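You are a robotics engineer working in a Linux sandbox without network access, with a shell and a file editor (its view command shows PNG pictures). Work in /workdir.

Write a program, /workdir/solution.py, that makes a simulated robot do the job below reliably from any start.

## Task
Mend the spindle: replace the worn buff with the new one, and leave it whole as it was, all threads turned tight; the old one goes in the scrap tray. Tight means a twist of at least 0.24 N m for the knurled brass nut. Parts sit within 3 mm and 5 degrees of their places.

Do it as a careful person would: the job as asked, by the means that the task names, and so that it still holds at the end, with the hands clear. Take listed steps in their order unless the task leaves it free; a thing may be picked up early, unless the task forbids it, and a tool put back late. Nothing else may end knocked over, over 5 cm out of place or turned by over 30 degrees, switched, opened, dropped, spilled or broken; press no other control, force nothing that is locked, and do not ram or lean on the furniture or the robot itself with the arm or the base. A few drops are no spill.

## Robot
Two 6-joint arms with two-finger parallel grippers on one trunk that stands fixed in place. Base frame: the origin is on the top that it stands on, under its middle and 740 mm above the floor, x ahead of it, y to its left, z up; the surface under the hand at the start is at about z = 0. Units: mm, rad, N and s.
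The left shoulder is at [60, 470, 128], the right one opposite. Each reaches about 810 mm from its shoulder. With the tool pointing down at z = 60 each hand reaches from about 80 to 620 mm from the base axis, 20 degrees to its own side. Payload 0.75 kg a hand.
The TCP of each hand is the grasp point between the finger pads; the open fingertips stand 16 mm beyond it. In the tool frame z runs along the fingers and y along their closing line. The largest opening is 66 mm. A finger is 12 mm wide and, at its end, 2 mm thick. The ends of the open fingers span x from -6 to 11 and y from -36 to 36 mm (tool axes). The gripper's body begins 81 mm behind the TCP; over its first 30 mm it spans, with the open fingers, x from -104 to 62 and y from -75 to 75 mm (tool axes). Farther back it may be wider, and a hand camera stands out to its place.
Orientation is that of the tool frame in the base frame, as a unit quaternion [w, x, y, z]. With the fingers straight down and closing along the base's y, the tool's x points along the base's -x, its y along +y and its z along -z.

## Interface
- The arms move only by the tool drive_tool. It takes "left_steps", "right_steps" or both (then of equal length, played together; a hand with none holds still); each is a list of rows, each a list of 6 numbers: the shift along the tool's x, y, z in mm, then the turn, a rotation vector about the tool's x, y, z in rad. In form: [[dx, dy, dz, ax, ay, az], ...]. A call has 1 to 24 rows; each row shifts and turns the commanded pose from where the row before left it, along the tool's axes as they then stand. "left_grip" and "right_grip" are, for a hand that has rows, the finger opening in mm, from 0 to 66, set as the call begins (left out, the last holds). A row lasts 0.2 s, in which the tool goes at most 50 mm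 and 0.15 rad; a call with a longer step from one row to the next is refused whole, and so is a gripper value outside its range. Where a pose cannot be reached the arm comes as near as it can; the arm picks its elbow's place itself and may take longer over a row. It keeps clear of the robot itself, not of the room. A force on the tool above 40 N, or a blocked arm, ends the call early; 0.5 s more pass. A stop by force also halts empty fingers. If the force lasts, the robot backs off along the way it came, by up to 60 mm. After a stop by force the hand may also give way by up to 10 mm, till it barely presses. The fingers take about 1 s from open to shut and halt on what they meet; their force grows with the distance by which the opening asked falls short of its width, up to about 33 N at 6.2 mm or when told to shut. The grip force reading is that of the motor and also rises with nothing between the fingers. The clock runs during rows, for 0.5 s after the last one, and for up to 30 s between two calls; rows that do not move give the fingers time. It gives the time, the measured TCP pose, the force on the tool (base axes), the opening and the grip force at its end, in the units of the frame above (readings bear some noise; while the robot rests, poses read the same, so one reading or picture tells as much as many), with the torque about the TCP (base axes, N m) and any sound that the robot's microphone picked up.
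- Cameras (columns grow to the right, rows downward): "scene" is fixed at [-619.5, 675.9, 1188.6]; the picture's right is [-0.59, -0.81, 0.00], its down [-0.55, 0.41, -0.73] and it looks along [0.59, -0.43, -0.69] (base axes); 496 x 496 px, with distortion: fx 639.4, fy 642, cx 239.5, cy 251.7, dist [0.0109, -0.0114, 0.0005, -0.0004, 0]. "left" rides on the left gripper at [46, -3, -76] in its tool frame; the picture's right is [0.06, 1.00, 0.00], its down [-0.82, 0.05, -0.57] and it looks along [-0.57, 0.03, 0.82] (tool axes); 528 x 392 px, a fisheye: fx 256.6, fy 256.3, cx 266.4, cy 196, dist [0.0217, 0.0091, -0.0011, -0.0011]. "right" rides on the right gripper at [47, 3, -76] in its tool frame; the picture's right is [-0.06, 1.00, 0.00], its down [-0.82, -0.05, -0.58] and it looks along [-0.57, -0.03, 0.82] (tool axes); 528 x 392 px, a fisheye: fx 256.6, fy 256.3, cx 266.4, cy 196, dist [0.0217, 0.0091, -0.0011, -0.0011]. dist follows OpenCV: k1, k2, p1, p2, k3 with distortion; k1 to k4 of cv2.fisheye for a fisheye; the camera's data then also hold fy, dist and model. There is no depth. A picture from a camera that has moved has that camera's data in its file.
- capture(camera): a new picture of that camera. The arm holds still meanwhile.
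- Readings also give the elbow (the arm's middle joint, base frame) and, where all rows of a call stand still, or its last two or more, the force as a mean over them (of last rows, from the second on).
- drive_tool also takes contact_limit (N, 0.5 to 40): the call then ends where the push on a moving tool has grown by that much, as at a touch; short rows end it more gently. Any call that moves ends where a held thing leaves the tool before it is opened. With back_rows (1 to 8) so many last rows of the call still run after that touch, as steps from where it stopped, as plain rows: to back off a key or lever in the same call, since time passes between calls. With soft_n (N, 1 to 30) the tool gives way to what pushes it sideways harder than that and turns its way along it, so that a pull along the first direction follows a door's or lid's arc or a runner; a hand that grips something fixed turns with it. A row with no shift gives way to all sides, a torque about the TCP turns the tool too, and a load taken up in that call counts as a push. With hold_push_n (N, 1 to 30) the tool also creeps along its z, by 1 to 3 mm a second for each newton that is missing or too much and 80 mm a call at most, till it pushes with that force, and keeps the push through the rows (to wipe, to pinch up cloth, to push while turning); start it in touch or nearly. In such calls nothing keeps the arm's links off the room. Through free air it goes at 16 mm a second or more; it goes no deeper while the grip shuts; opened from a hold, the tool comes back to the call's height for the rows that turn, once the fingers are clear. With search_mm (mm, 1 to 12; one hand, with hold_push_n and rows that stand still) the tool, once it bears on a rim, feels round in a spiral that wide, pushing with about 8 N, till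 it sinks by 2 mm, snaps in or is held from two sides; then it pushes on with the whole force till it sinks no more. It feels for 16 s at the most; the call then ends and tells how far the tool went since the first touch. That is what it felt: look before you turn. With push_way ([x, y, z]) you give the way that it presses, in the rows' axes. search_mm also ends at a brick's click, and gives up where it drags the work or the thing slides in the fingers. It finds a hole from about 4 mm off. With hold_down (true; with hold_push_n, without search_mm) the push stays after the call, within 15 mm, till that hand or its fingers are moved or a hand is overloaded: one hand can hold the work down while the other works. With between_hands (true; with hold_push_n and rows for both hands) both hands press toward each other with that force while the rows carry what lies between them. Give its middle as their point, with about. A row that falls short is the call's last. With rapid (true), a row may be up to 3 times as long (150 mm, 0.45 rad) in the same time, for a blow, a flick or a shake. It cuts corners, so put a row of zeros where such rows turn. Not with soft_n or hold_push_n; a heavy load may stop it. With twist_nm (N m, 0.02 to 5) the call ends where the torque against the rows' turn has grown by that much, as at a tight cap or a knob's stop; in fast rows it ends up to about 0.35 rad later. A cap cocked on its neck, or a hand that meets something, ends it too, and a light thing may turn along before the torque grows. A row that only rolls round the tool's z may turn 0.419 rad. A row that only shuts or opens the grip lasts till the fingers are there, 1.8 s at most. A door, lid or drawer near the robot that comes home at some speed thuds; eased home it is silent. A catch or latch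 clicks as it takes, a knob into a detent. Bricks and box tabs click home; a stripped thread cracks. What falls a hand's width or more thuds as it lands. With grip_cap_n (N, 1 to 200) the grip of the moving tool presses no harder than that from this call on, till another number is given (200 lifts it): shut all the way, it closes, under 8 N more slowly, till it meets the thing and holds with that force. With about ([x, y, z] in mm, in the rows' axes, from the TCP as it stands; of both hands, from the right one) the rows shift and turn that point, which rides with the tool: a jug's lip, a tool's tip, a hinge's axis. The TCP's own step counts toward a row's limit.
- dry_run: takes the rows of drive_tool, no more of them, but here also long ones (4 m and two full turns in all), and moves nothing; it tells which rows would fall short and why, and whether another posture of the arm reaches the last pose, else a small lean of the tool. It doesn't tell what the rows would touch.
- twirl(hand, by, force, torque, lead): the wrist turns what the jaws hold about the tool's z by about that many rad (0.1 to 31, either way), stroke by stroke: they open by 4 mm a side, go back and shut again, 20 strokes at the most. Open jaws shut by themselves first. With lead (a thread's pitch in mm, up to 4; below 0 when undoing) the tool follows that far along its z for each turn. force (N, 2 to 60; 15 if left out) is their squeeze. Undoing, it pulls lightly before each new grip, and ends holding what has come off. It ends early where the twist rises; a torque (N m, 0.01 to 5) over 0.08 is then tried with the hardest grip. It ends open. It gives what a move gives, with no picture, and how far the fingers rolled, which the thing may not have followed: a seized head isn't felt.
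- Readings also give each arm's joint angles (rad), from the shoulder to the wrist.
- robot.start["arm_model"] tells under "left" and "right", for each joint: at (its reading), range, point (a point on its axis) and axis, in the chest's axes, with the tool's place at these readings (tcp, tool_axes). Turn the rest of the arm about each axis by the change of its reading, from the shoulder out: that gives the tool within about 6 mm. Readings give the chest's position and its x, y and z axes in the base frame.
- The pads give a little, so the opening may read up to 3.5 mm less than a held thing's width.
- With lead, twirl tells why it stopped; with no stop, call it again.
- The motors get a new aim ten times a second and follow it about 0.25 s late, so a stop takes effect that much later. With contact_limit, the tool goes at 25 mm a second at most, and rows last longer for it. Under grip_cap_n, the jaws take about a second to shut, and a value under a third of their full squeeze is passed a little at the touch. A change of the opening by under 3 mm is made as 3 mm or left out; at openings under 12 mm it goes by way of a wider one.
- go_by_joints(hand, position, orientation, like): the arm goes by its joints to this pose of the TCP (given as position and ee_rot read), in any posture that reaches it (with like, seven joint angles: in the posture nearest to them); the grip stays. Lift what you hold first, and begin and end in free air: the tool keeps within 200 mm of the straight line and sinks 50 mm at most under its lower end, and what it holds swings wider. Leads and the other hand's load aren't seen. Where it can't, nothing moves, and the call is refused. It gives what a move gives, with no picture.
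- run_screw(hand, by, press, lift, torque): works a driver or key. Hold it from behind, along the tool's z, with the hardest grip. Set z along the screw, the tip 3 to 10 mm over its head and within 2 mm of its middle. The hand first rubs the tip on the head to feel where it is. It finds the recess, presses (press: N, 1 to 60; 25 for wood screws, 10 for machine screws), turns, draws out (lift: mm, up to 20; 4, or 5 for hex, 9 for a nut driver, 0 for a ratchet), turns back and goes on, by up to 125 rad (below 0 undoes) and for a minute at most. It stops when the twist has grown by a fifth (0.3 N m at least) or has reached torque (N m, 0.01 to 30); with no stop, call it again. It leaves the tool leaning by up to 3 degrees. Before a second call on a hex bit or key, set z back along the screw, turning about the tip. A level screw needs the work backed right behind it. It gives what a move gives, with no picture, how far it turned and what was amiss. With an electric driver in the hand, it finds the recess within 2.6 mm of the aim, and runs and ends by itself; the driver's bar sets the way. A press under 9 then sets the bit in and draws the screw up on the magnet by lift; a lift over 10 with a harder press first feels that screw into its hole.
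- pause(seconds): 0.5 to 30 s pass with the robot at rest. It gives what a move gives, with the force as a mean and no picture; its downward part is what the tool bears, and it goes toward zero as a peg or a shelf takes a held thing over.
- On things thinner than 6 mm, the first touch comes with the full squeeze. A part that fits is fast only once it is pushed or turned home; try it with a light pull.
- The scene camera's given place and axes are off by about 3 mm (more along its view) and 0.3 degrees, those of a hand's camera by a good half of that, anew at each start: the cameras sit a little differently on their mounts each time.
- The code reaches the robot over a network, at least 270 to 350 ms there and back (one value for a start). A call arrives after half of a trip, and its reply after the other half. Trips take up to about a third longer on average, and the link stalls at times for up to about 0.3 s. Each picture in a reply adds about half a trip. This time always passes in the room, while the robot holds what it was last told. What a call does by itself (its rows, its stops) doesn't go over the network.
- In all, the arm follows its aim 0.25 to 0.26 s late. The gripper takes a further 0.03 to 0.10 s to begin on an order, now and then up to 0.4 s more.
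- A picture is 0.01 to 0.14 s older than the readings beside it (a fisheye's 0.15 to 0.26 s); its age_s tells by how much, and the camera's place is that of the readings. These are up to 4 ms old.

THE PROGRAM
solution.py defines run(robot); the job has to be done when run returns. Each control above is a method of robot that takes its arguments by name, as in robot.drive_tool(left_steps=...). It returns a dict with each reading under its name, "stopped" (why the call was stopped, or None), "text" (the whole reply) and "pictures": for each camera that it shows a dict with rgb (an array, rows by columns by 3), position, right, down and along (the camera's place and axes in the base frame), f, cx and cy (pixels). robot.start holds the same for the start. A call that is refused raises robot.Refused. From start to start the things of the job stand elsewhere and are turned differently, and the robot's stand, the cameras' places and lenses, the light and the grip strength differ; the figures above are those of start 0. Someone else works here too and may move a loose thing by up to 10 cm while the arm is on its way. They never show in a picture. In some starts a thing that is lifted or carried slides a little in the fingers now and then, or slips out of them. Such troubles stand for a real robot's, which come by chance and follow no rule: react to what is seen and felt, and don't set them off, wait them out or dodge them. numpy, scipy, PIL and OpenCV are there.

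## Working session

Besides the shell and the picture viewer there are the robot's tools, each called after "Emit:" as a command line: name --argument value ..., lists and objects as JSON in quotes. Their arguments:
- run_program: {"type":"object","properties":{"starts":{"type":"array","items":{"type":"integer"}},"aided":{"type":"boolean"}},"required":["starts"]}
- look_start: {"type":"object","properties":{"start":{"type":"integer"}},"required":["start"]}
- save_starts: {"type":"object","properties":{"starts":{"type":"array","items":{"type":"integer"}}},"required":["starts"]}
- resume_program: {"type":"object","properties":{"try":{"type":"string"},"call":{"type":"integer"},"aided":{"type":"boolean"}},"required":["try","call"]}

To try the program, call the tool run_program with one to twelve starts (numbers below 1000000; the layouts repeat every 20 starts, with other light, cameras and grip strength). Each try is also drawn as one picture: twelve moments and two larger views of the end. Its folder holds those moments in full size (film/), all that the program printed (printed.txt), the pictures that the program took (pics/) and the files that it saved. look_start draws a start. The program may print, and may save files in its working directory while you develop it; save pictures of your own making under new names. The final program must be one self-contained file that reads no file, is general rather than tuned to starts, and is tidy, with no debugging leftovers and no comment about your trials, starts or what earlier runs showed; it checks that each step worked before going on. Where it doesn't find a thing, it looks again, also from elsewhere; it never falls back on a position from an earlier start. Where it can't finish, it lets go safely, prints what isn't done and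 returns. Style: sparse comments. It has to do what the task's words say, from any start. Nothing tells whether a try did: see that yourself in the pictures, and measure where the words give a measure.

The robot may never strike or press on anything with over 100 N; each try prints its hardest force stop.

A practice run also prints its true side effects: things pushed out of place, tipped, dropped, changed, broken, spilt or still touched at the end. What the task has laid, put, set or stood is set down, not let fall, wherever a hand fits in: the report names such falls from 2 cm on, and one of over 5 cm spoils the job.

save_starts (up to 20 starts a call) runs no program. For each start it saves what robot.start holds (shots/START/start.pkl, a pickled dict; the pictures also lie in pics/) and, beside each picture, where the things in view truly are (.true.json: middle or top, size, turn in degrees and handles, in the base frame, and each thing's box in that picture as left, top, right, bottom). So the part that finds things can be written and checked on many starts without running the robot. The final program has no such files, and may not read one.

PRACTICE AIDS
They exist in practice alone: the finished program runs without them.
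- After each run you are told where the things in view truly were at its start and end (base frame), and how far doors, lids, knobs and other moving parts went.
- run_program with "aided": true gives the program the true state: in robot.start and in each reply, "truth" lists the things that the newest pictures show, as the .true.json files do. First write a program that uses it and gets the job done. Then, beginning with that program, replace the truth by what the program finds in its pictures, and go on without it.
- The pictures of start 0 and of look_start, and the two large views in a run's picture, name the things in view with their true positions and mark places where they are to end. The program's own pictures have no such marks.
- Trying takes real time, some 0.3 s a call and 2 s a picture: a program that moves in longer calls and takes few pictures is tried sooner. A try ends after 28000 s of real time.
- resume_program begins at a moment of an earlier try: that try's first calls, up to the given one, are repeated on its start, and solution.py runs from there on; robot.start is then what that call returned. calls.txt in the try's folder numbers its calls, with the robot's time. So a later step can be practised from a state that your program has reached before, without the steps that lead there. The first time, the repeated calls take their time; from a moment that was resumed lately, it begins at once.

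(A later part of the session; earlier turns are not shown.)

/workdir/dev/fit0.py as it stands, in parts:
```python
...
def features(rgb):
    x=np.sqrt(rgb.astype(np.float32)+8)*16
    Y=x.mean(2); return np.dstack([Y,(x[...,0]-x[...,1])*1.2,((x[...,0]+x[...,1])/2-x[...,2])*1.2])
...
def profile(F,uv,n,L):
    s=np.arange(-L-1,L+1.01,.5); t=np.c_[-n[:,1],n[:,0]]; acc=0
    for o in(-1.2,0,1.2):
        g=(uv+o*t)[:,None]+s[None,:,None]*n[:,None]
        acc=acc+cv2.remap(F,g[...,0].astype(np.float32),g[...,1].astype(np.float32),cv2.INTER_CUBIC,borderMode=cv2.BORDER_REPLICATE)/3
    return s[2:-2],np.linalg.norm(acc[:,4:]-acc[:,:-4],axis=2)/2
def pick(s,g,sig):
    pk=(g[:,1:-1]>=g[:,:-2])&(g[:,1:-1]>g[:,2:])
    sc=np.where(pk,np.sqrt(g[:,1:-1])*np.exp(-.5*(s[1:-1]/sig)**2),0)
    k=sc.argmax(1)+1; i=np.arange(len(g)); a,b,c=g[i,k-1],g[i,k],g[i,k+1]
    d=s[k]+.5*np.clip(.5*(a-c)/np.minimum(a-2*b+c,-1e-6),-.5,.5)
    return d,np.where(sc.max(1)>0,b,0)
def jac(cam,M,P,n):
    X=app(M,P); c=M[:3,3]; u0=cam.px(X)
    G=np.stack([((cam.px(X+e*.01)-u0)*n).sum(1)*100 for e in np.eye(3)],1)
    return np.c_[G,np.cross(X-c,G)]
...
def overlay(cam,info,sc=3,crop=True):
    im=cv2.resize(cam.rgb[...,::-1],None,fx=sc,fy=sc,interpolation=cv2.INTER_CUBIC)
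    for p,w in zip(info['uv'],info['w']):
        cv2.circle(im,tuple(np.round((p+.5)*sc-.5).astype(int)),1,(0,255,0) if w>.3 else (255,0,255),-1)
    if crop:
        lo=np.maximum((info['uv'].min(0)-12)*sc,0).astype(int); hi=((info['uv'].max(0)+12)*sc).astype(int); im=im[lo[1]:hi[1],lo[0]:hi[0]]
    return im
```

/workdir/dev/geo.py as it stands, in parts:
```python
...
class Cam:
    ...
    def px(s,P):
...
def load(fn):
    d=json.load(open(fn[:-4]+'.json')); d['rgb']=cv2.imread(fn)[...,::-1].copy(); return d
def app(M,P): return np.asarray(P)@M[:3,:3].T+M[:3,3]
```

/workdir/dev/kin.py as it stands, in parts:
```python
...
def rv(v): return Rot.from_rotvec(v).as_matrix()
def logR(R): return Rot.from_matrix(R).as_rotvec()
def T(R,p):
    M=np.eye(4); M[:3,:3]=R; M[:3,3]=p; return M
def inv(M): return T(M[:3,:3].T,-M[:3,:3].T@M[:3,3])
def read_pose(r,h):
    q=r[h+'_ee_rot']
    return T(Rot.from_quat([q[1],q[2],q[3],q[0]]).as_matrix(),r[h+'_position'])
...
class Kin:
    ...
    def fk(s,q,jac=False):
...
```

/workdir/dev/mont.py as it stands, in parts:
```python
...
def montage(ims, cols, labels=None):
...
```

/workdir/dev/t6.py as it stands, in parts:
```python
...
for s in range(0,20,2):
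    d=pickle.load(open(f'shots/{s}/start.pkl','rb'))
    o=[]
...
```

View /workdir/view/a.png

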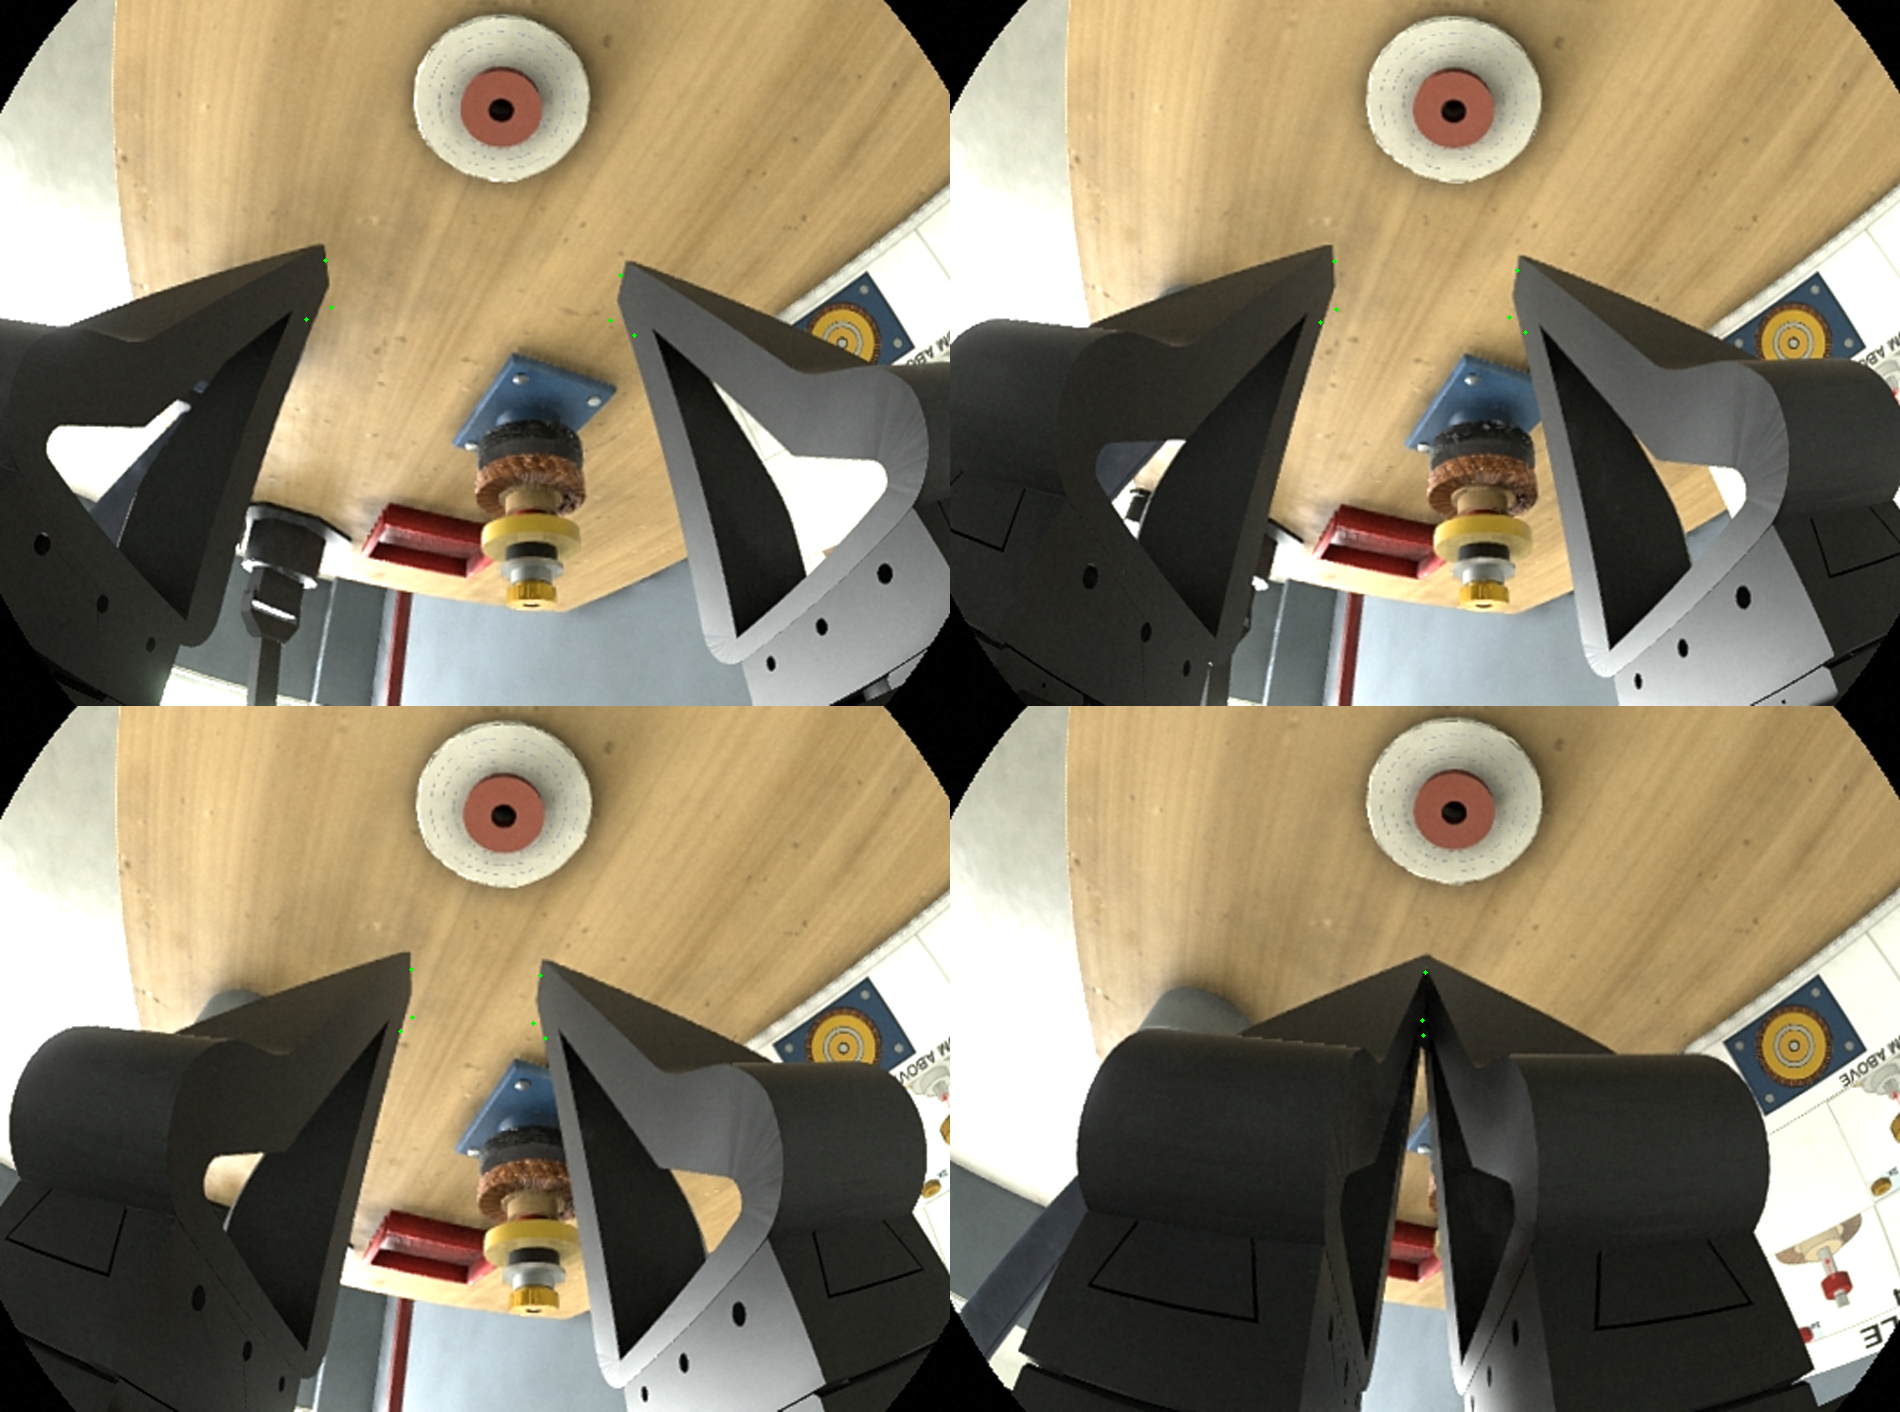

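```bash
cd /workdir; cat > dev/t7.py <<'E'
from fit0 import *; from mont import montage
import pickle,glob
from scipy.optimize import least_squares
np.set_printoptions(suppress=True,precision=2,linewidth=200)
V=[]
for d in sorted(glob.glob('runs/004*')):
    L=pickle.load(open(d+'/log.pkl','rb'))
    for h in('left','right'):
        ms=np.array([(inv(read_pose(e['r'],h))@Cam(e['pic']).T)[:3,3] for e in L[1:] if e['h']==h])
        ws=np.array([logR((inv(read_pose(e['r'],h))@Cam(e['pic']).T)[:3,:3]) for e in L[1:] if e['h']==h])
        s=L[0]['r']; print(d,h,ms.mean(0),ms.std(0),np.degrees(ws.mean(0)),(inv(read_pose(s,h))@Cam(s['pictures'][h]).T)[:3,3])
        for e in L[1:]:
            if e['h']==h and (e['tag']!='stack' or e['cmd'][2,2]<-.9) and e['r'][h+'_finger_gap']>20: V.append(dict(key=d+h,cam=Cam(e['pic']),m=T(rv(ws.mean(0)),ms.mean(0)),g=e['r'][h+'_finger_gap']))
# hand-picked points, start1 left, 1.8x picture coords: gap 66 and gap 28
pts={'tip+':[(324,245),(627,262),(409,953-706),(543,961-706)],'tip-':[(329,285),(618,300),(410,995-706),(537,1002-706)],
 'base-':[(212,628),(702,640),(325,1352-706),(592,1360-706)],'win':[(289,312),(653,330),(387,1021-706),(562,1030-706)],'winb':[(186,618),(737,636),(308,1353-706),(620,1358-706)],
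 'knee':[(150,338),(790,372),(285,1053-706),(675,1073-706)],'sh':[(48,440),(888,470),(204,1175-706),(742,1190-706)]}
v=[x for x in V if 'start1l' in x['key']][0]
for k,P in pts.items():
    f=lambda p:np.concatenate([v['cam'].px(app(inv(v['m']),[p[0],sg*(g/2+p[1])+p[3],p[2]]))-((np.array(u)+.5)/1.8-.5) for (sg,g),u in zip([(-1,66.1),(1,66.1),(-1,28),(1,28)],P)])
    s=least_squares(f,[0,0,0,0]); print(k,s.x,np.abs(s.fun).max())
pickle.dump(V,open('view/fing.pkl','wb'))
E
python3 dev/t7.py
```

```text
runs/004_start1 left [ 47.02  -1.15 -75.38] [0.28 0.21 0.4 ] [-28.06 -26.47  83.71] [ 44.79  -1.86 -75.28]
runs/004_start1 right [ 45.91   3.15 -75.69] [0.16 0.15 0.27] [-26.85 -28.64  90.25] [ 46.55   3.46 -75.92]
runs/004_start12 left [ 45.55  -2.03 -74.82] [0.47 0.15 0.33] [-28.07 -26.45  83.57] [ 45.43  -3.41 -75.12]
runs/004_start12 right [ 46.09   2.34 -75.8 ] [0.18 0.1  0.14] [-26.91 -28.46  90.2 ] [ 45.8    3.02 -75.98]
runs/004_start17 left [ 46.3   -1.2  -75.04] [0.46 0.19 0.29] [-28.05 -26.51  83.67] [ 45.21  -2.85 -75.29]
runs/004_start17 right [ 45.96   3.01 -75.77] [0.15 0.12 0.23] [-26.8  -28.56  90.24] [ 46.38   3.75 -75.8 ]
runs/004_start3 left [ 45.36  -2.2  -74.64] [0.5  0.19 0.47] [-28.02 -26.4   83.68] [ 45.1   -3.84 -75.13]
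runs/004_start3 right [ 46.06   2.3  -75.81] [0.26 0.13 0.2 ] [-26.89 -28.55  90.26] [ 45.96   3.08 -75.98]
tip+ [ 9.31  0.4  16.52  0.29] 0.3732338706013252
tip- [-0.67  0.3  16.54  0.31] 0.5662706906464336
base- [-23.53   6.16 -53.2   -0.15] 1.7695636977047684
win [ 3.12  2.39 -1.97  0.25] 0.7513134708876805
winb [-15.57   7.05 -55.82   0.54] 1.5002420985146614
knee [ 17.21   9.02 -33.54   0.61] 2.0706365407235126
sh [ 20.51   7.5  -54.79   0.36] 1.5765812356326592
```

```bash
cd /workdir; cat > dev/t8.py <<'E'
from fit0 import *; from mont import montage
import pickle,glob
from scipy.optimize import least_squares
np.set_printoptions(suppress=True,precision=2,linewidth=200)
V=pickle.load(open('view/fing.pkl','rb')); V=[v for v in V if v['g']<60 or V.index(v)%3==0] if 0 else V[::2]
for s in range(20):
    d=pickle.load(open(f'shots/{s}/start.pkl','rb'))
    for h in('left','right'):
        c=Cam(d['pictures'][h]); V.append(dict(key=f'{s}{h}',cam=c,m=inv(read_pose(d,h))@c.T,g=d[h+'_finger_gap']))
keys=list(dict.fromkeys(v['key'] for v in V))
# lines: two end points each (x, y beyond the gap, z)
Ls=np.array([[[8.3,.4,16.5],[.5,.3,16.5]],[[-1.5,.5,14],[-20,5.3,-42.5]],[[9.4,3.5,14],[11,28,-15]]])
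off={k:np.zeros(6) for k in keys}
def pts(L,g):
    P=[];D=[];I=[];TT=[];SG=[]
    for sg in(-1,1):
        for k,(a,b) in enumerate(L):
            n=[6,30,24][k]; t=np.linspace(0,1,n); p=a+np.outer(t,b-a); p[:,1]=sg*(p[:,1]+g/2); d=(b-a)*[1,sg,1]
            P.append(p);D.append(np.tile(d/np.linalg.norm(d),(n,1)));I+=[k]*n;TT+=list(t);SG+=[sg]*n
    return np.vstack(P),np.vstack(D),np.array(I),np.array(TT),np.array(SG)
for it,sig in enumerate([8,6,4,3,2,1.5,1,1]):
    N=18+6*len(keys); H=np.diag(np.r_[np.ones(18)/3**2,np.tile(1/np.array([1.2,1.2,1.2,.003,.003,.003])**2,len(keys))]); b=np.zeros(N)
    b[18:]=-np.diag(H)[18:]*np.concatenate([off[k] for k in keys]); ims=[];ws=[]
    for v in V:
        cam=v['cam']; o=off[v['key']]; m=T(rv(o[3:])@v['m'][:3,:3],v['m'][:3,3]+o[:3]); M=inv(m)
        P,D,I,t,sg=pts(Ls,v['g']); uv=cam.px(app(M,P)); tt=cam.px(app(M,P+D*.1))-uv; tt/=np.linalg.norm(tt,axis=1)[:,None]; n=np.c_[tt[:,1],-tt[:,0]]
        s,g=profile(features(cam.rgb),uv,n,np.ceil(2.2*sig)); d,st=pick(s,g**2,sig*1.2); st=np.sqrt(st)
        G=jac(cam,M,P,n)[:,:3]@M[:3,:3]; Jm=np.zeros((len(P),N))
        for i in range(len(P)):
            gi=G[i]*[1,sg[i],1]; Jm[i,I[i]*6:I[i]*6+3]=gi*(1-t[i]); Jm[i,I[i]*6+3:I[i]*6+6]=gi*t[i]
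        j=18+6*keys.index(v['key']); Jm[:,j:j+3]=-G; Jm[:,j+3:j+6]=-np.cross(P-m[:3,3],G)
        w=np.clip((st-4)/8,0,1)/(1+(d/sig)**2)**2; H+=Jm.T@(Jm*w[:,None]); b+=Jm.T@(w*d); ws.append([w[I==k].mean() for k in range(3)])
        ims.append(overlay(cam,dict(uv=uv,w=w),2))
    x=np.linalg.solve(H,b); Ls=Ls+x[:18].reshape(3,2,3)
    for i,k in enumerate(keys): off[k]=off[k]+x[18+6*i:24+6*i]
print(Ls.reshape(3,6),np.mean(ws,0))
for k in keys[:8]+keys[8:24]:
    v=[v for v in V if v['key']==k][0]; print(k[-12:],'given',v['m'][:3,3],'true',v['m'][:3,3]+off[k][:3],np.degrees(off[k][3:]))
for h in('left','right'):
    A=np.array([v['m'][:3,3]+off[v['key']][:3] for v in V[-40:] if h in v['key']]);B=np.array([v['m'][:3,3] for v in V[-40:] if h in v['key']]); print(h,A.mean(0),A.std(0),B.mean(0),B.std(0),(A-B).std(0))
cv2.imwrite('view/a.png',montage(ims[2:6]+ims[-4:],2))
E
python3 dev/t8.py
```

```text
[[  8.4    0.09  16.24   0.6   -0.07  15.9 ]
 [ -2.     0.23  14.13 -21.44   5.37 -41.72]
 [  8.54   3.73  14.59  16.03  17.99 -21.31]] [0.83 0.86 0.9 ]
4_start1left given [ 47.02  -1.15 -75.38] true [ 45.83  -1.64 -75.56] [-0.14  0.05 -0.09]
_start1right given [ 45.91   3.15 -75.69] true [ 46.67   3.23 -75.22] [-0.15 -0.    0.06]
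_start12left given [ 45.55  -2.03 -74.82] true [ 47.06  -2.33 -77.39] [-0.16 -0.   -0.19]
start12right given [ 46.09   2.34 -75.8 ] true [ 46.     2.95 -76.31] [0.11 0.04 0.17]
_start17left given [ 46.3   -1.2  -75.04] true [ 50.44  -2.6  -80.84] [ 0.01  0.16 -0.2 ]
start17right given [ 45.96   3.01 -75.77] true [ 47.05   2.93 -74.91] [-0.13  0.05  0.01]
4_start3left given [ 45.36  -2.2  -74.64] true [ 44.67  -4.49 -66.4 ] [-0.16  0.02 -1.3 ]
_start3right given [ 46.06   2.3  -75.81] true [ 46.64   1.86 -75.  ] [ 0.1   0.06 -0.04]
0left given [ 44.94  -2.97 -75.1 ] true [ 47.96  -3.27 -77.81] [0.03 0.02 0.07]
0right given [ 46.2    3.56 -76.12] true [ 46.46   1.74 -76.57] [ 0.08 -0.01  0.14]
1left given [ 44.79  -1.86 -75.28] true [ 45.82  -1.6  -75.49] [-0.12  0.01 -0.04]
1right given [ 46.55   3.46 -75.92] true [ 46.7    3.23 -75.2 ] [-0.06 -0.    0.03]
2left given [ 46.35  -4.18 -75.53] true [ 45.42  -2.46 -76.41] [-0.06 -0.07 -0.04]
2right given [ 45.94   2.74 -76.4 ] true [ 47.73   2.64 -73.91] [ 0.06  0.12 -0.03]
3left given [ 45.1   -3.84 -75.13] true [ 44.38  -2.16 -69.51] [-0.07  0.14  0.44]
3right given [ 45.96   3.08 -75.98] true [ 46.68   1.8  -74.98] [0.09 0.03 0.01]
4left given [ 47.5   -1.63 -75.16] true [ 44.46  -4.79 -74.36] [ 0.05 -0.08 -0.02]
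4right given [ 47.24   2.67 -75.95] true [ 49.82   2.94 -78.73] [-0.12  0.03  0.05]
5left given [ 47.15  -1.08 -74.87] true [ 44.46  -1.85 -74.46] [-0.02 -0.07 -0.03]
5right given [ 47.4    3.02 -76.16] true [ 46.46   1.82 -76.14] [0.   0.03 0.07]
6left given [ 45.45  -1.12 -75.18] true [ 46.79  -3.27 -77.15] [-0.07 -0.01  0.05]
6right given [ 46.74   3.2  -76.1 ] true [ 47.16   2.11 -78.66] [ 0.08 -0.14  0.05]
7left given [ 46.85  -1.73 -75.28] true [ 46.59  -2.07 -76.68] [-0.1  -0.06 -0.03]
7right given [ 46.85   3.32 -76.09] true [ 46.66   3.59 -76.47] [ 0.05 -0.05 -0.04]
left [ 45.75  -2.57 -75.13] [1.34 1.1  2.12] [ 46.29  -2.61 -75.23] [1.2  0.96 0.2 ] [1.92 1.43 2.17]
right [ 46.67   2.65 -76.18] [1.25 0.79 1.9 ] [ 46.44   2.95 -76.02] [0.48 0.5  0.16] [1.18 0.96 1.92]
```

View /workdir/view/a.png

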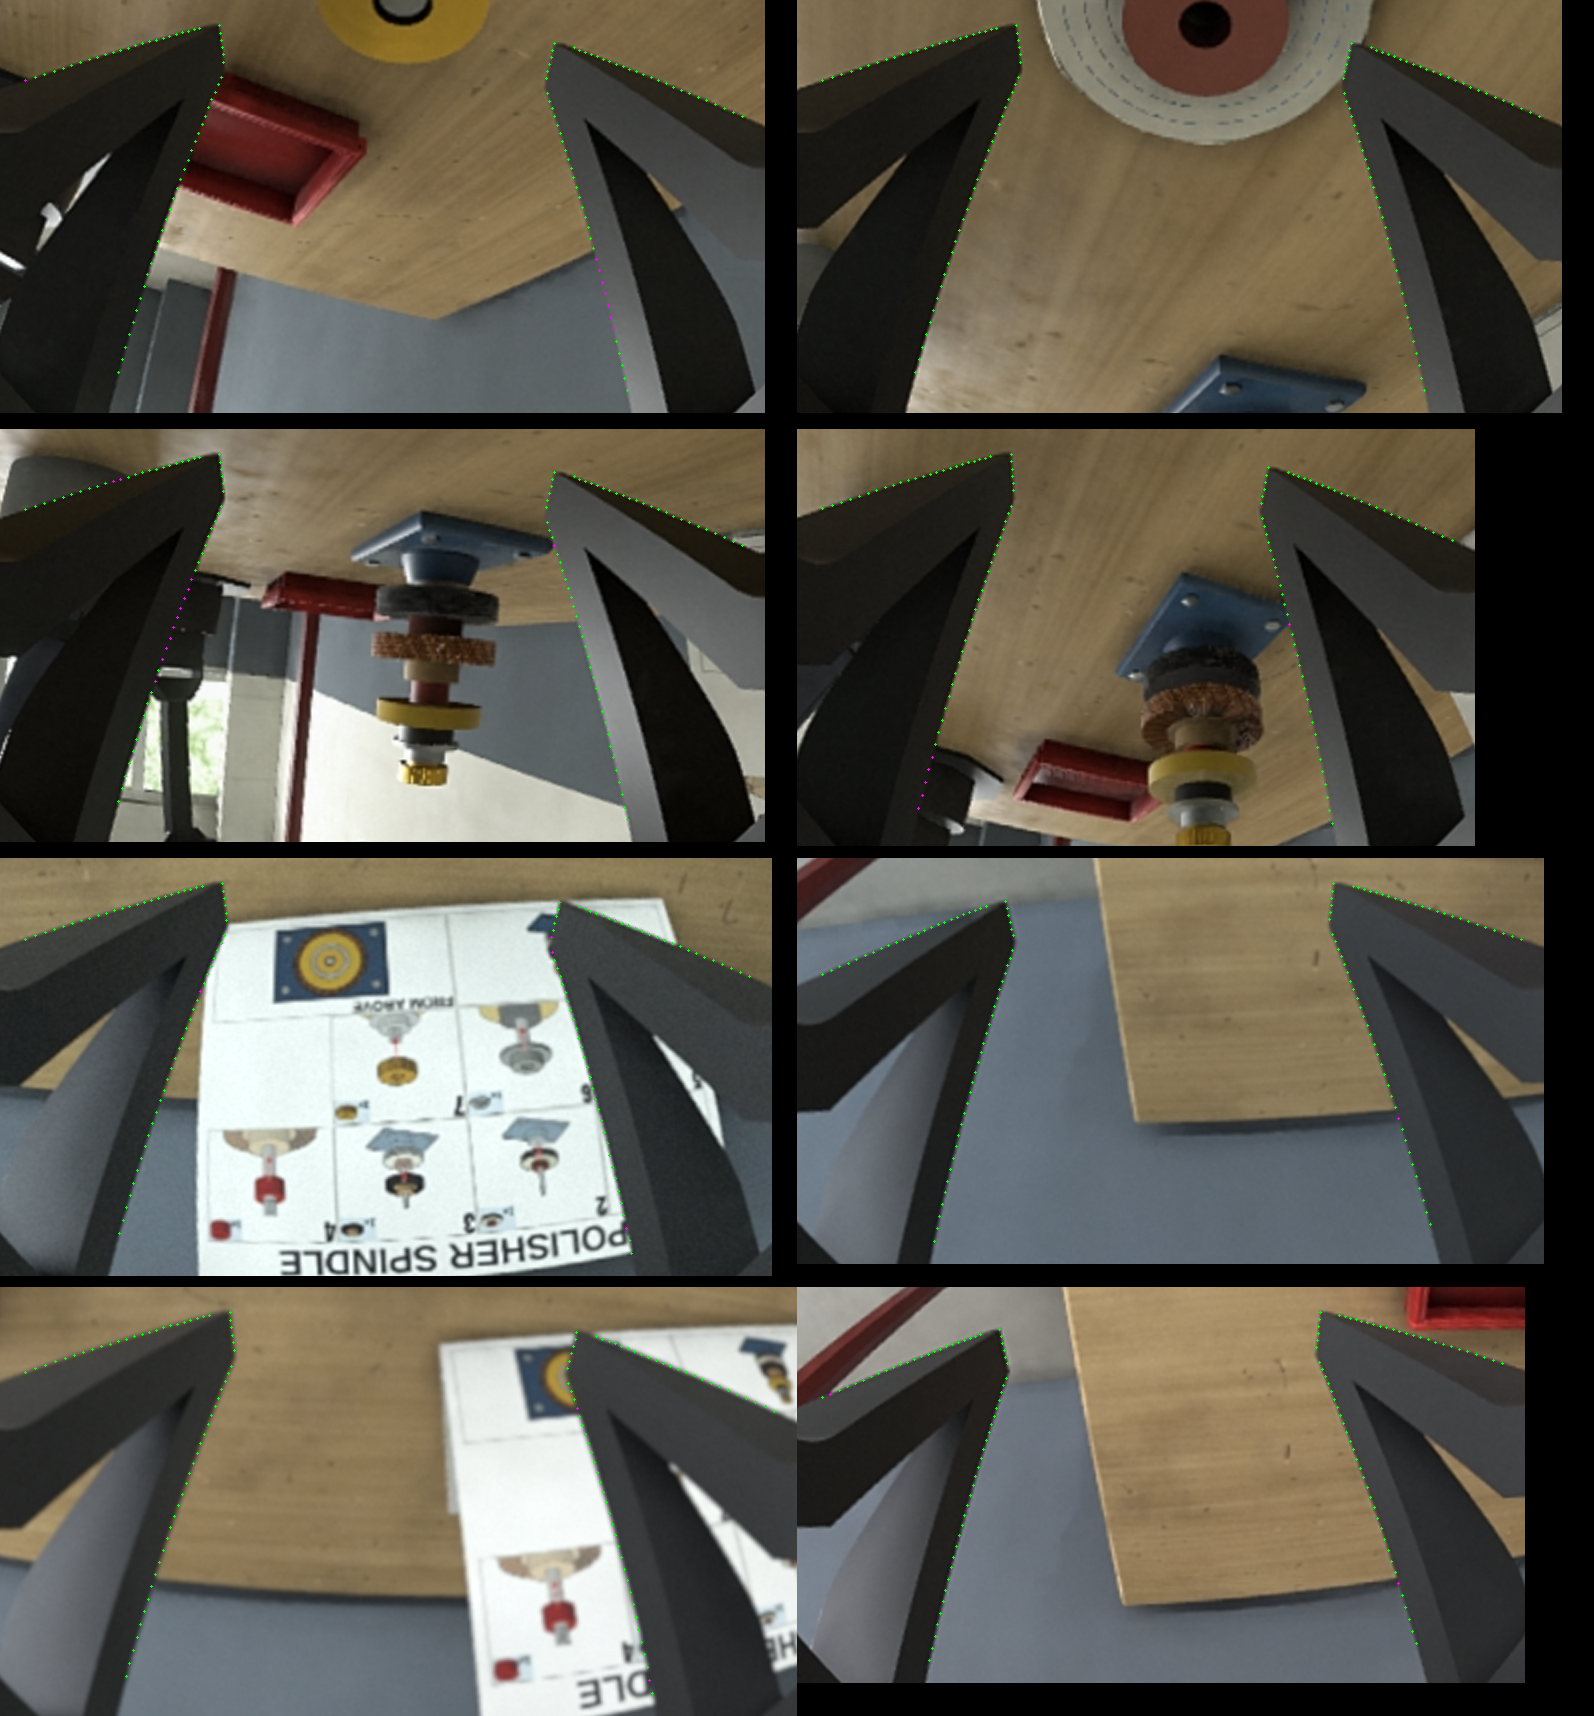

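```bash
cd /workdir
cat > dev/t9.py <<'E'
from geo import *
import pickle,sys
from scipy.optimize import least_squares
np.set_printoptions(suppress=True,precision=2,linewidth=200)
out=pickle.load(open('view/meas.pkl','rb'))
for mode in sys.argv[1:]:
 print('MODE',mode)
 for run in sorted({o['run'] for o in out}):
  for h in('left','right'):
    O=[o for o in out if o['run']==run and o['h']==h]; K=Kin(O[0]['start'],h)
    for o in O:
        o['P']=read_pose(o['r'],h); o['q']=np.array(o['r'][h+'_joint angles'])[J]; o['F']=K.fk(o['q']); o['mount']=inv(o['P'])@o['camT']
    mount=T(O[0]['mount'][:3,:3],[46,-2.6,-75.2] if h=='left' else [46.5,2.8,-76.1]); qm=np.mean([o['q'] for o in O],0)
    def res(x,show=False):
        R=[];E=[]
        for o in O:
            dq=x[:6]*[.012,.012,.012,.04,.04,.04]+x[6:12]*.008*(o['q']-qm)
            base={'c':o['camT'],'p':o['P']@mount,'f':o['F']@mount}[mode[0]]
            Tc=K.fk(o['q']+dq)@inv(o['F'])@base@T(rv(x[15:18]*.004),x[12:15]*2)
            if 'T' in mode: Tc[:3,3]+=x[18:21]*5
            Mp=inv(Tc)@o['S']; e=np.r_[Mp[:3,3]-o['M'][:3,3],logR(Mp[:3,:3]@o['M'][:3,:3].T)]
            H=o['H']-np.diag(1/np.array([20,20,20,.1,.1,.1])**2)*.9999
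            C=np.linalg.inv(H)*6+np.diag([.15,.15,.15,.001,.001,.001])**2
            R.append(np.linalg.solve(np.linalg.cholesky(C),e))
            p=[0,0,150 if o['tag']=='stack' else 25]; Rc=Tc[:3,:3]
            E.append(np.r_[Rc@(app(Mp,p)-app(o['M'],p)),Rc@np.degrees(np.cross(Mp[:3,2],o['M'][:3,2]))])
        if show: return np.array(E)
        return np.r_[np.concatenate(R),x]
    s=least_squares(res,np.zeros(21),loss='soft_l1'); E=res(s.x,True); st=np.array([o['tag']=='stack' for o in O])
    print(run[9:],h[0],'cost %.0f'%s.cost,'rms',np.sqrt((E[st]**2).mean(0))[:5],'off',(s.x[:6]*[12,12,12,40,40,40]).round(),'mnt',mount[:3,3]+mount[:3,:3]@s.x[12:15]*2,s.x[15:18]*4,s.x[18:21]*5)
    if 'v' in mode and (run[9:],h) in(('start12','left'),('start17','right')):
        for o,e in zip(O,E): print('    ',o['q'],e[:5])
E
python3 dev/t9.py c pv pT
```

```text
MODE c
start1 l cost 34 rms [0.2  0.36 0.36 0.13 0.09] off [-12. -11.  15.  48. -13.  27.] mnt [ 44.7   -1.86 -74.58] [ 1.61 11.01  2.54] [0. 0. 0.]
start1 r cost 23 rms [0.35 0.24 0.27 0.2  0.09] off [-9. -9. 13. 26.  3. 38.] mnt [ 46.67   0.84 -75.34] [-0.13  1.92  2.18] [0. 0. 0.]
start12 l cost 74 rms [0.85 0.56 0.45 0.17 0.17] off [  7.  -9.   6.  12.  -6. -44.] mnt [ 45.39  -2.86 -76.02] [-1.94 11.47  5.06] [0. 0. 0.]
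start12 r cost 19 rms [0.24 0.22 0.23 0.14 0.08] off [-6. -2.  1. 32.  7. -3.] mnt [ 45.96   2.61 -75.92] [ -1.7  -10.29  -3.51] [0. 0. 0.]
start17 l cost 51 rms [0.51 0.6  0.77 0.23 0.09] off [ 17.   2.  -3. -59.  -1. -30.] mnt [ 49.07  -3.89 -80.4 ] [13.09 -2.97 -0.98] [0. 0. 0.]
start17 r cost 74 rms [1.05 0.62 0.49 0.18 0.22] off [-12.   5.  -9.  14.  55.  13.] mnt [ 44.63  -1.52 -73.94] [-5.86  7.11  4.41] [0. 0. 0.]
start3 l cost 25 rms [0.25 0.27 0.27 0.12 0.13] off [ 10.  -7.   5. -29.   2.   3.] mnt [ 46.38  -0.66 -76.27] [-0.74  2.24  0.94] [0. 0. 0.]
start3 r cost 34 rms [0.37 0.35 0.28 0.27 0.21] off [  2. -15.   8. -17. -45.  58.] mnt [ 49.37  11.6  -75.41] [0.18 8.47 3.6 ] [0. 0. 0.]
MODE pv
start1 l cost 44 rms [0.22 0.36 0.3  0.11 0.15] off [-12. -11.  16.  47. -12.  31.] mnt [ 45.46  -0.22 -75.06] [1.37 7.86 2.21] [0. 0. 0.]
start1 r cost 23 rms [0.3  0.27 0.35 0.2  0.1 ] off [-9. -6. 10. 26.  3. 39.] mnt [ 46.57   1.26 -75.56] [-0.36  2.84  2.73] [0. 0. 0.]
start12 l cost 78 rms [0.86 0.54 0.41 0.14 0.19] off [  6.  -4.   3.  13.  -8. -46.] mnt [ 45.9   -2.64 -76.63] [-1.84 11.5   4.34] [0. 0. 0.]
     [ 1.24 -0.16  1.6  -0.01  1.53  0.01] [-0.46  0.85  1.23  0.    0.19]
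     [ 1.24 -0.06  1.6  -0.01  1.35  0.01] [-0.1   0.15  0.36  0.04  0.18]
     [ 1.23 -0.09  1.67 -0.    1.13  0.01] [ 0.13  0.23  0.37 -0.03  0.25]
     [ 1.24  0.3   1.22 -0.01  1.63  0.01] [0.02 0.33 0.58 0.19 0.25]
     [ 1.23  0.07  1.58 -0.    1.16  0.01] [0.1  0.31 0.08 0.1  0.16]
     [ 1.23 -0.18  2.   -0.01  0.54  0.01] [ 0.11 -0.53 -0.24 -0.16  0.2 ]
     [ 1.23 -0.33  2.13  0.    0.72 -0.01] [-0.   -0.35 -0.27 -0.12  0.12]
     [ 1.23 -0.34  2.39 -0.01  0.3  -0.01] [-0.53 -0.14 -0.03 -0.1   0.17]
     [ 1.23 -0.24  2.3   0.    0.56 -0.01] [-0.48 -0.19  0.   -0.36  0.01]
     [ 1.22 -0.22  2.54 -0.03 -0.06  0.03] [ 0.31  0.32 -0.13  0.09 -0.32]
     [ 1.22 -0.13  2.57 -0.02 -0.09  0.01] [ 0.18  0.48 -0.11 -0.06  0.05]
     [ 1.23 -0.3   2.52 -0.03 -0.02  0.02] [2.15 0.97 0.05 0.07 0.19]
     [ 1.22 -0.32  2.42  0.02  0.1  -0.02] [-2.14 -1.08  0.01 -0.05  0.19]
     [ 1.23 -0.39  1.98 -0.01  1.02  0.01] [-0.51 -0.32  0.11 -0.19  0.03]
     [ 1.18 -0.43  2.25 -0.01  1.3   0.01] [ 0.34 -0.43 -2.35 -1.17 -0.26]
     [ 1.18 -0.3   2.43 -0.    1.    0.01] [ 0.34 -0.73 -1.85  1.22  0.53]
     [ 1.17 -0.53  2.65 -0.01  0.66  0.01] [ 0.37 -0.86 -1.04  0.89  0.54]
     [ 1.17 -0.81  2.98 -0.    0.18  0.  ] [0.64 1.05 0.61 0.19 0.23]
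     [ 1.17 -0.58  2.21 -0.01  1.33  0.01] [-0.56 -0.66 -2.99 -2.4  -0.13]
start12 r cost 21 rms [0.26 0.27 0.23 0.15 0.08] off [-6. -1. -1. 32.  8. -2.] mnt [ 45.88   2.03 -75.95] [-1.95 -9.25 -3.34] [0. 0. 0.]
start17 l cost 57 rms [0.45 0.6  0.8  0.22 0.1 ] off [ 17.   4.  -4. -59.  -2. -29.] mnt [ 49.54  -2.61 -80.91] [12.97 -3.52 -1.57] [0. 0. 0.]
start17 r cost 76 rms [1.02 0.64 0.44 0.2  0.23] off [-12.   7. -11.  14.  55.  12.] mnt [ 44.65  -1.3  -74.01] [-6.25  7.8   4.41] [0. 0. 0.]
     [ 1.03 -0.02  1.43 -0.    1.55 -0.01] [-0.41 -1.12  1.26 -0.12  0.03]
     [ 1.03  0.09  1.41 -0.01  1.39 -0.  ] [-0.16 -0.3   0.71 -0.15  0.08]
     [ 1.03  0.07  1.49 -0.01  1.16  0.  ] [-0.1  -0.23  0.06  0.01 -0.06]
     [ 1.03  0.49  0.92 -0.    1.74 -0.01] [0.57 0.25 0.09 0.04 0.09]
     [ 1.03  0.23  1.38 -0.    1.2  -0.  ] [ 0.14 -0.11 -0.01 -0.13  0.09]
     [ 1.04 -0.03  1.84 -0.01  0.56  0.  ] [-0.16  0.36 -0.38 -0.24 -0.16]
     [ 1.04 -0.18  1.99  0.    0.72 -0.  ] [ 0.11  0.19 -0.09 -0.16 -0.09]
     [ 1.03 -0.18  2.25  0.01  0.29 -0.01] [-0.2   0.34  0.06 -0.24 -0.27]
     [ 1.03 -0.1   2.15  0.    0.56 -0.01] [ 0.15  0.4  -0.09  0.28 -0.31]
     [ 1.03 -0.09  2.39 -0.06 -0.04  0.04] [-1.35  0.45 -0.18  0.26  0.59]
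     [ 1.04 -0.01  2.42  0.01 -0.07 -0.01] [ 0.84 -1.41 -0.22  0.44  0.28]
     [ 1.03 -0.15  2.38  0.11 -0.03 -0.11] [-0.88  0.56  0.5   0.09  0.26]
     [ 1.04 -0.16  2.28 -0.05  0.07  0.04] [ 3.26 -1.15 -0.35 -0.04  0.14]
     [ 1.03 -0.24  1.86 -0.01  1.   -0.  ] [-0.36 -0.2   0.22 -0.06 -0.04]
start3 l cost 38 rms [0.23 0.28 0.48 0.12 0.13] off [ 10.  -2.   3. -29.  -0.   4.] mnt [ 46.71  -0.24 -76.32] [0.53 1.52 0.55] [0. 0. 0.]
start3 r cost 40 rms [0.39 0.35 0.31 0.25 0.23] off [ -0. -14.   7. -17. -45.  57.] mnt [ 49.2   12.17 -75.16] [0.06 6.97 3.38] [0. 0. 0.]
MODE pT
start1 l cost 40 rms [0.24 0.32 0.34 0.12 0.13] off [-11.  -5.   7.  47. -11.  31.] mnt [ 44.42   2.32 -75.15] [1.88 8.12 2.11] [-2.99  1.76 -1.01]
start1 r cost 22 rms [0.32 0.28 0.37 0.19 0.1 ] off [-8. -3. 10. 26.  3. 39.] mnt [ 46.72   2.7  -75.3 ] [-0.39  2.91  2.39] [ 1.64 -1.25  0.87]
start12 l cost 76 rms [0.86 0.55 0.45 0.14 0.18] off [  5.   1.  -4.  13.  -6. -45.] mnt [ 45.23  -3.66 -77.  ] [-1.57 10.75  5.12] [ 0.16  2.29 -1.36]
start12 r cost 21 rms [0.26 0.27 0.23 0.14 0.08] off [-5.  1. -2. 32.  8. -2.] mnt [ 45.86   2.53 -75.91] [-1.93 -9.13 -3.57] [ 0.68 -0.6   0.2 ]
start17 l cost 50 rms [0.44 0.53 0.71 0.24 0.12] off [ 18.  -7.   4. -59.   2. -29.] mnt [ 50.04  -3.27 -82.19] [11.28 -4.25 -1.62] [ 2.32 -2.99 -2.72]
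start17 r cost 73 rms [1.01 0.63 0.4  0.21 0.24] off [-10.  -1.  -3.  14.  55.  14.] mnt [ 45.14   2.39 -73.88] [-6.78  8.6   3.67] [ 5.67 -0.22 -0.11]
start3 l cost 36 rms [0.22 0.23 0.41 0.12 0.14] off [ 10.  -4.   4. -29.  -0.   4.] mnt [ 47.08  -2.54 -76.48] [0.25 1.29 0.74] [2.65 0.59 0.17]
start3 r cost 32 rms [0.38 0.31 0.33 0.2  0.21] off [ -3.  -2.  -3. -17. -47.  55.] mnt [ 47.43   3.72 -74.59] [0.59 6.46 3.72] [-10.87  -0.92   2.22]
```

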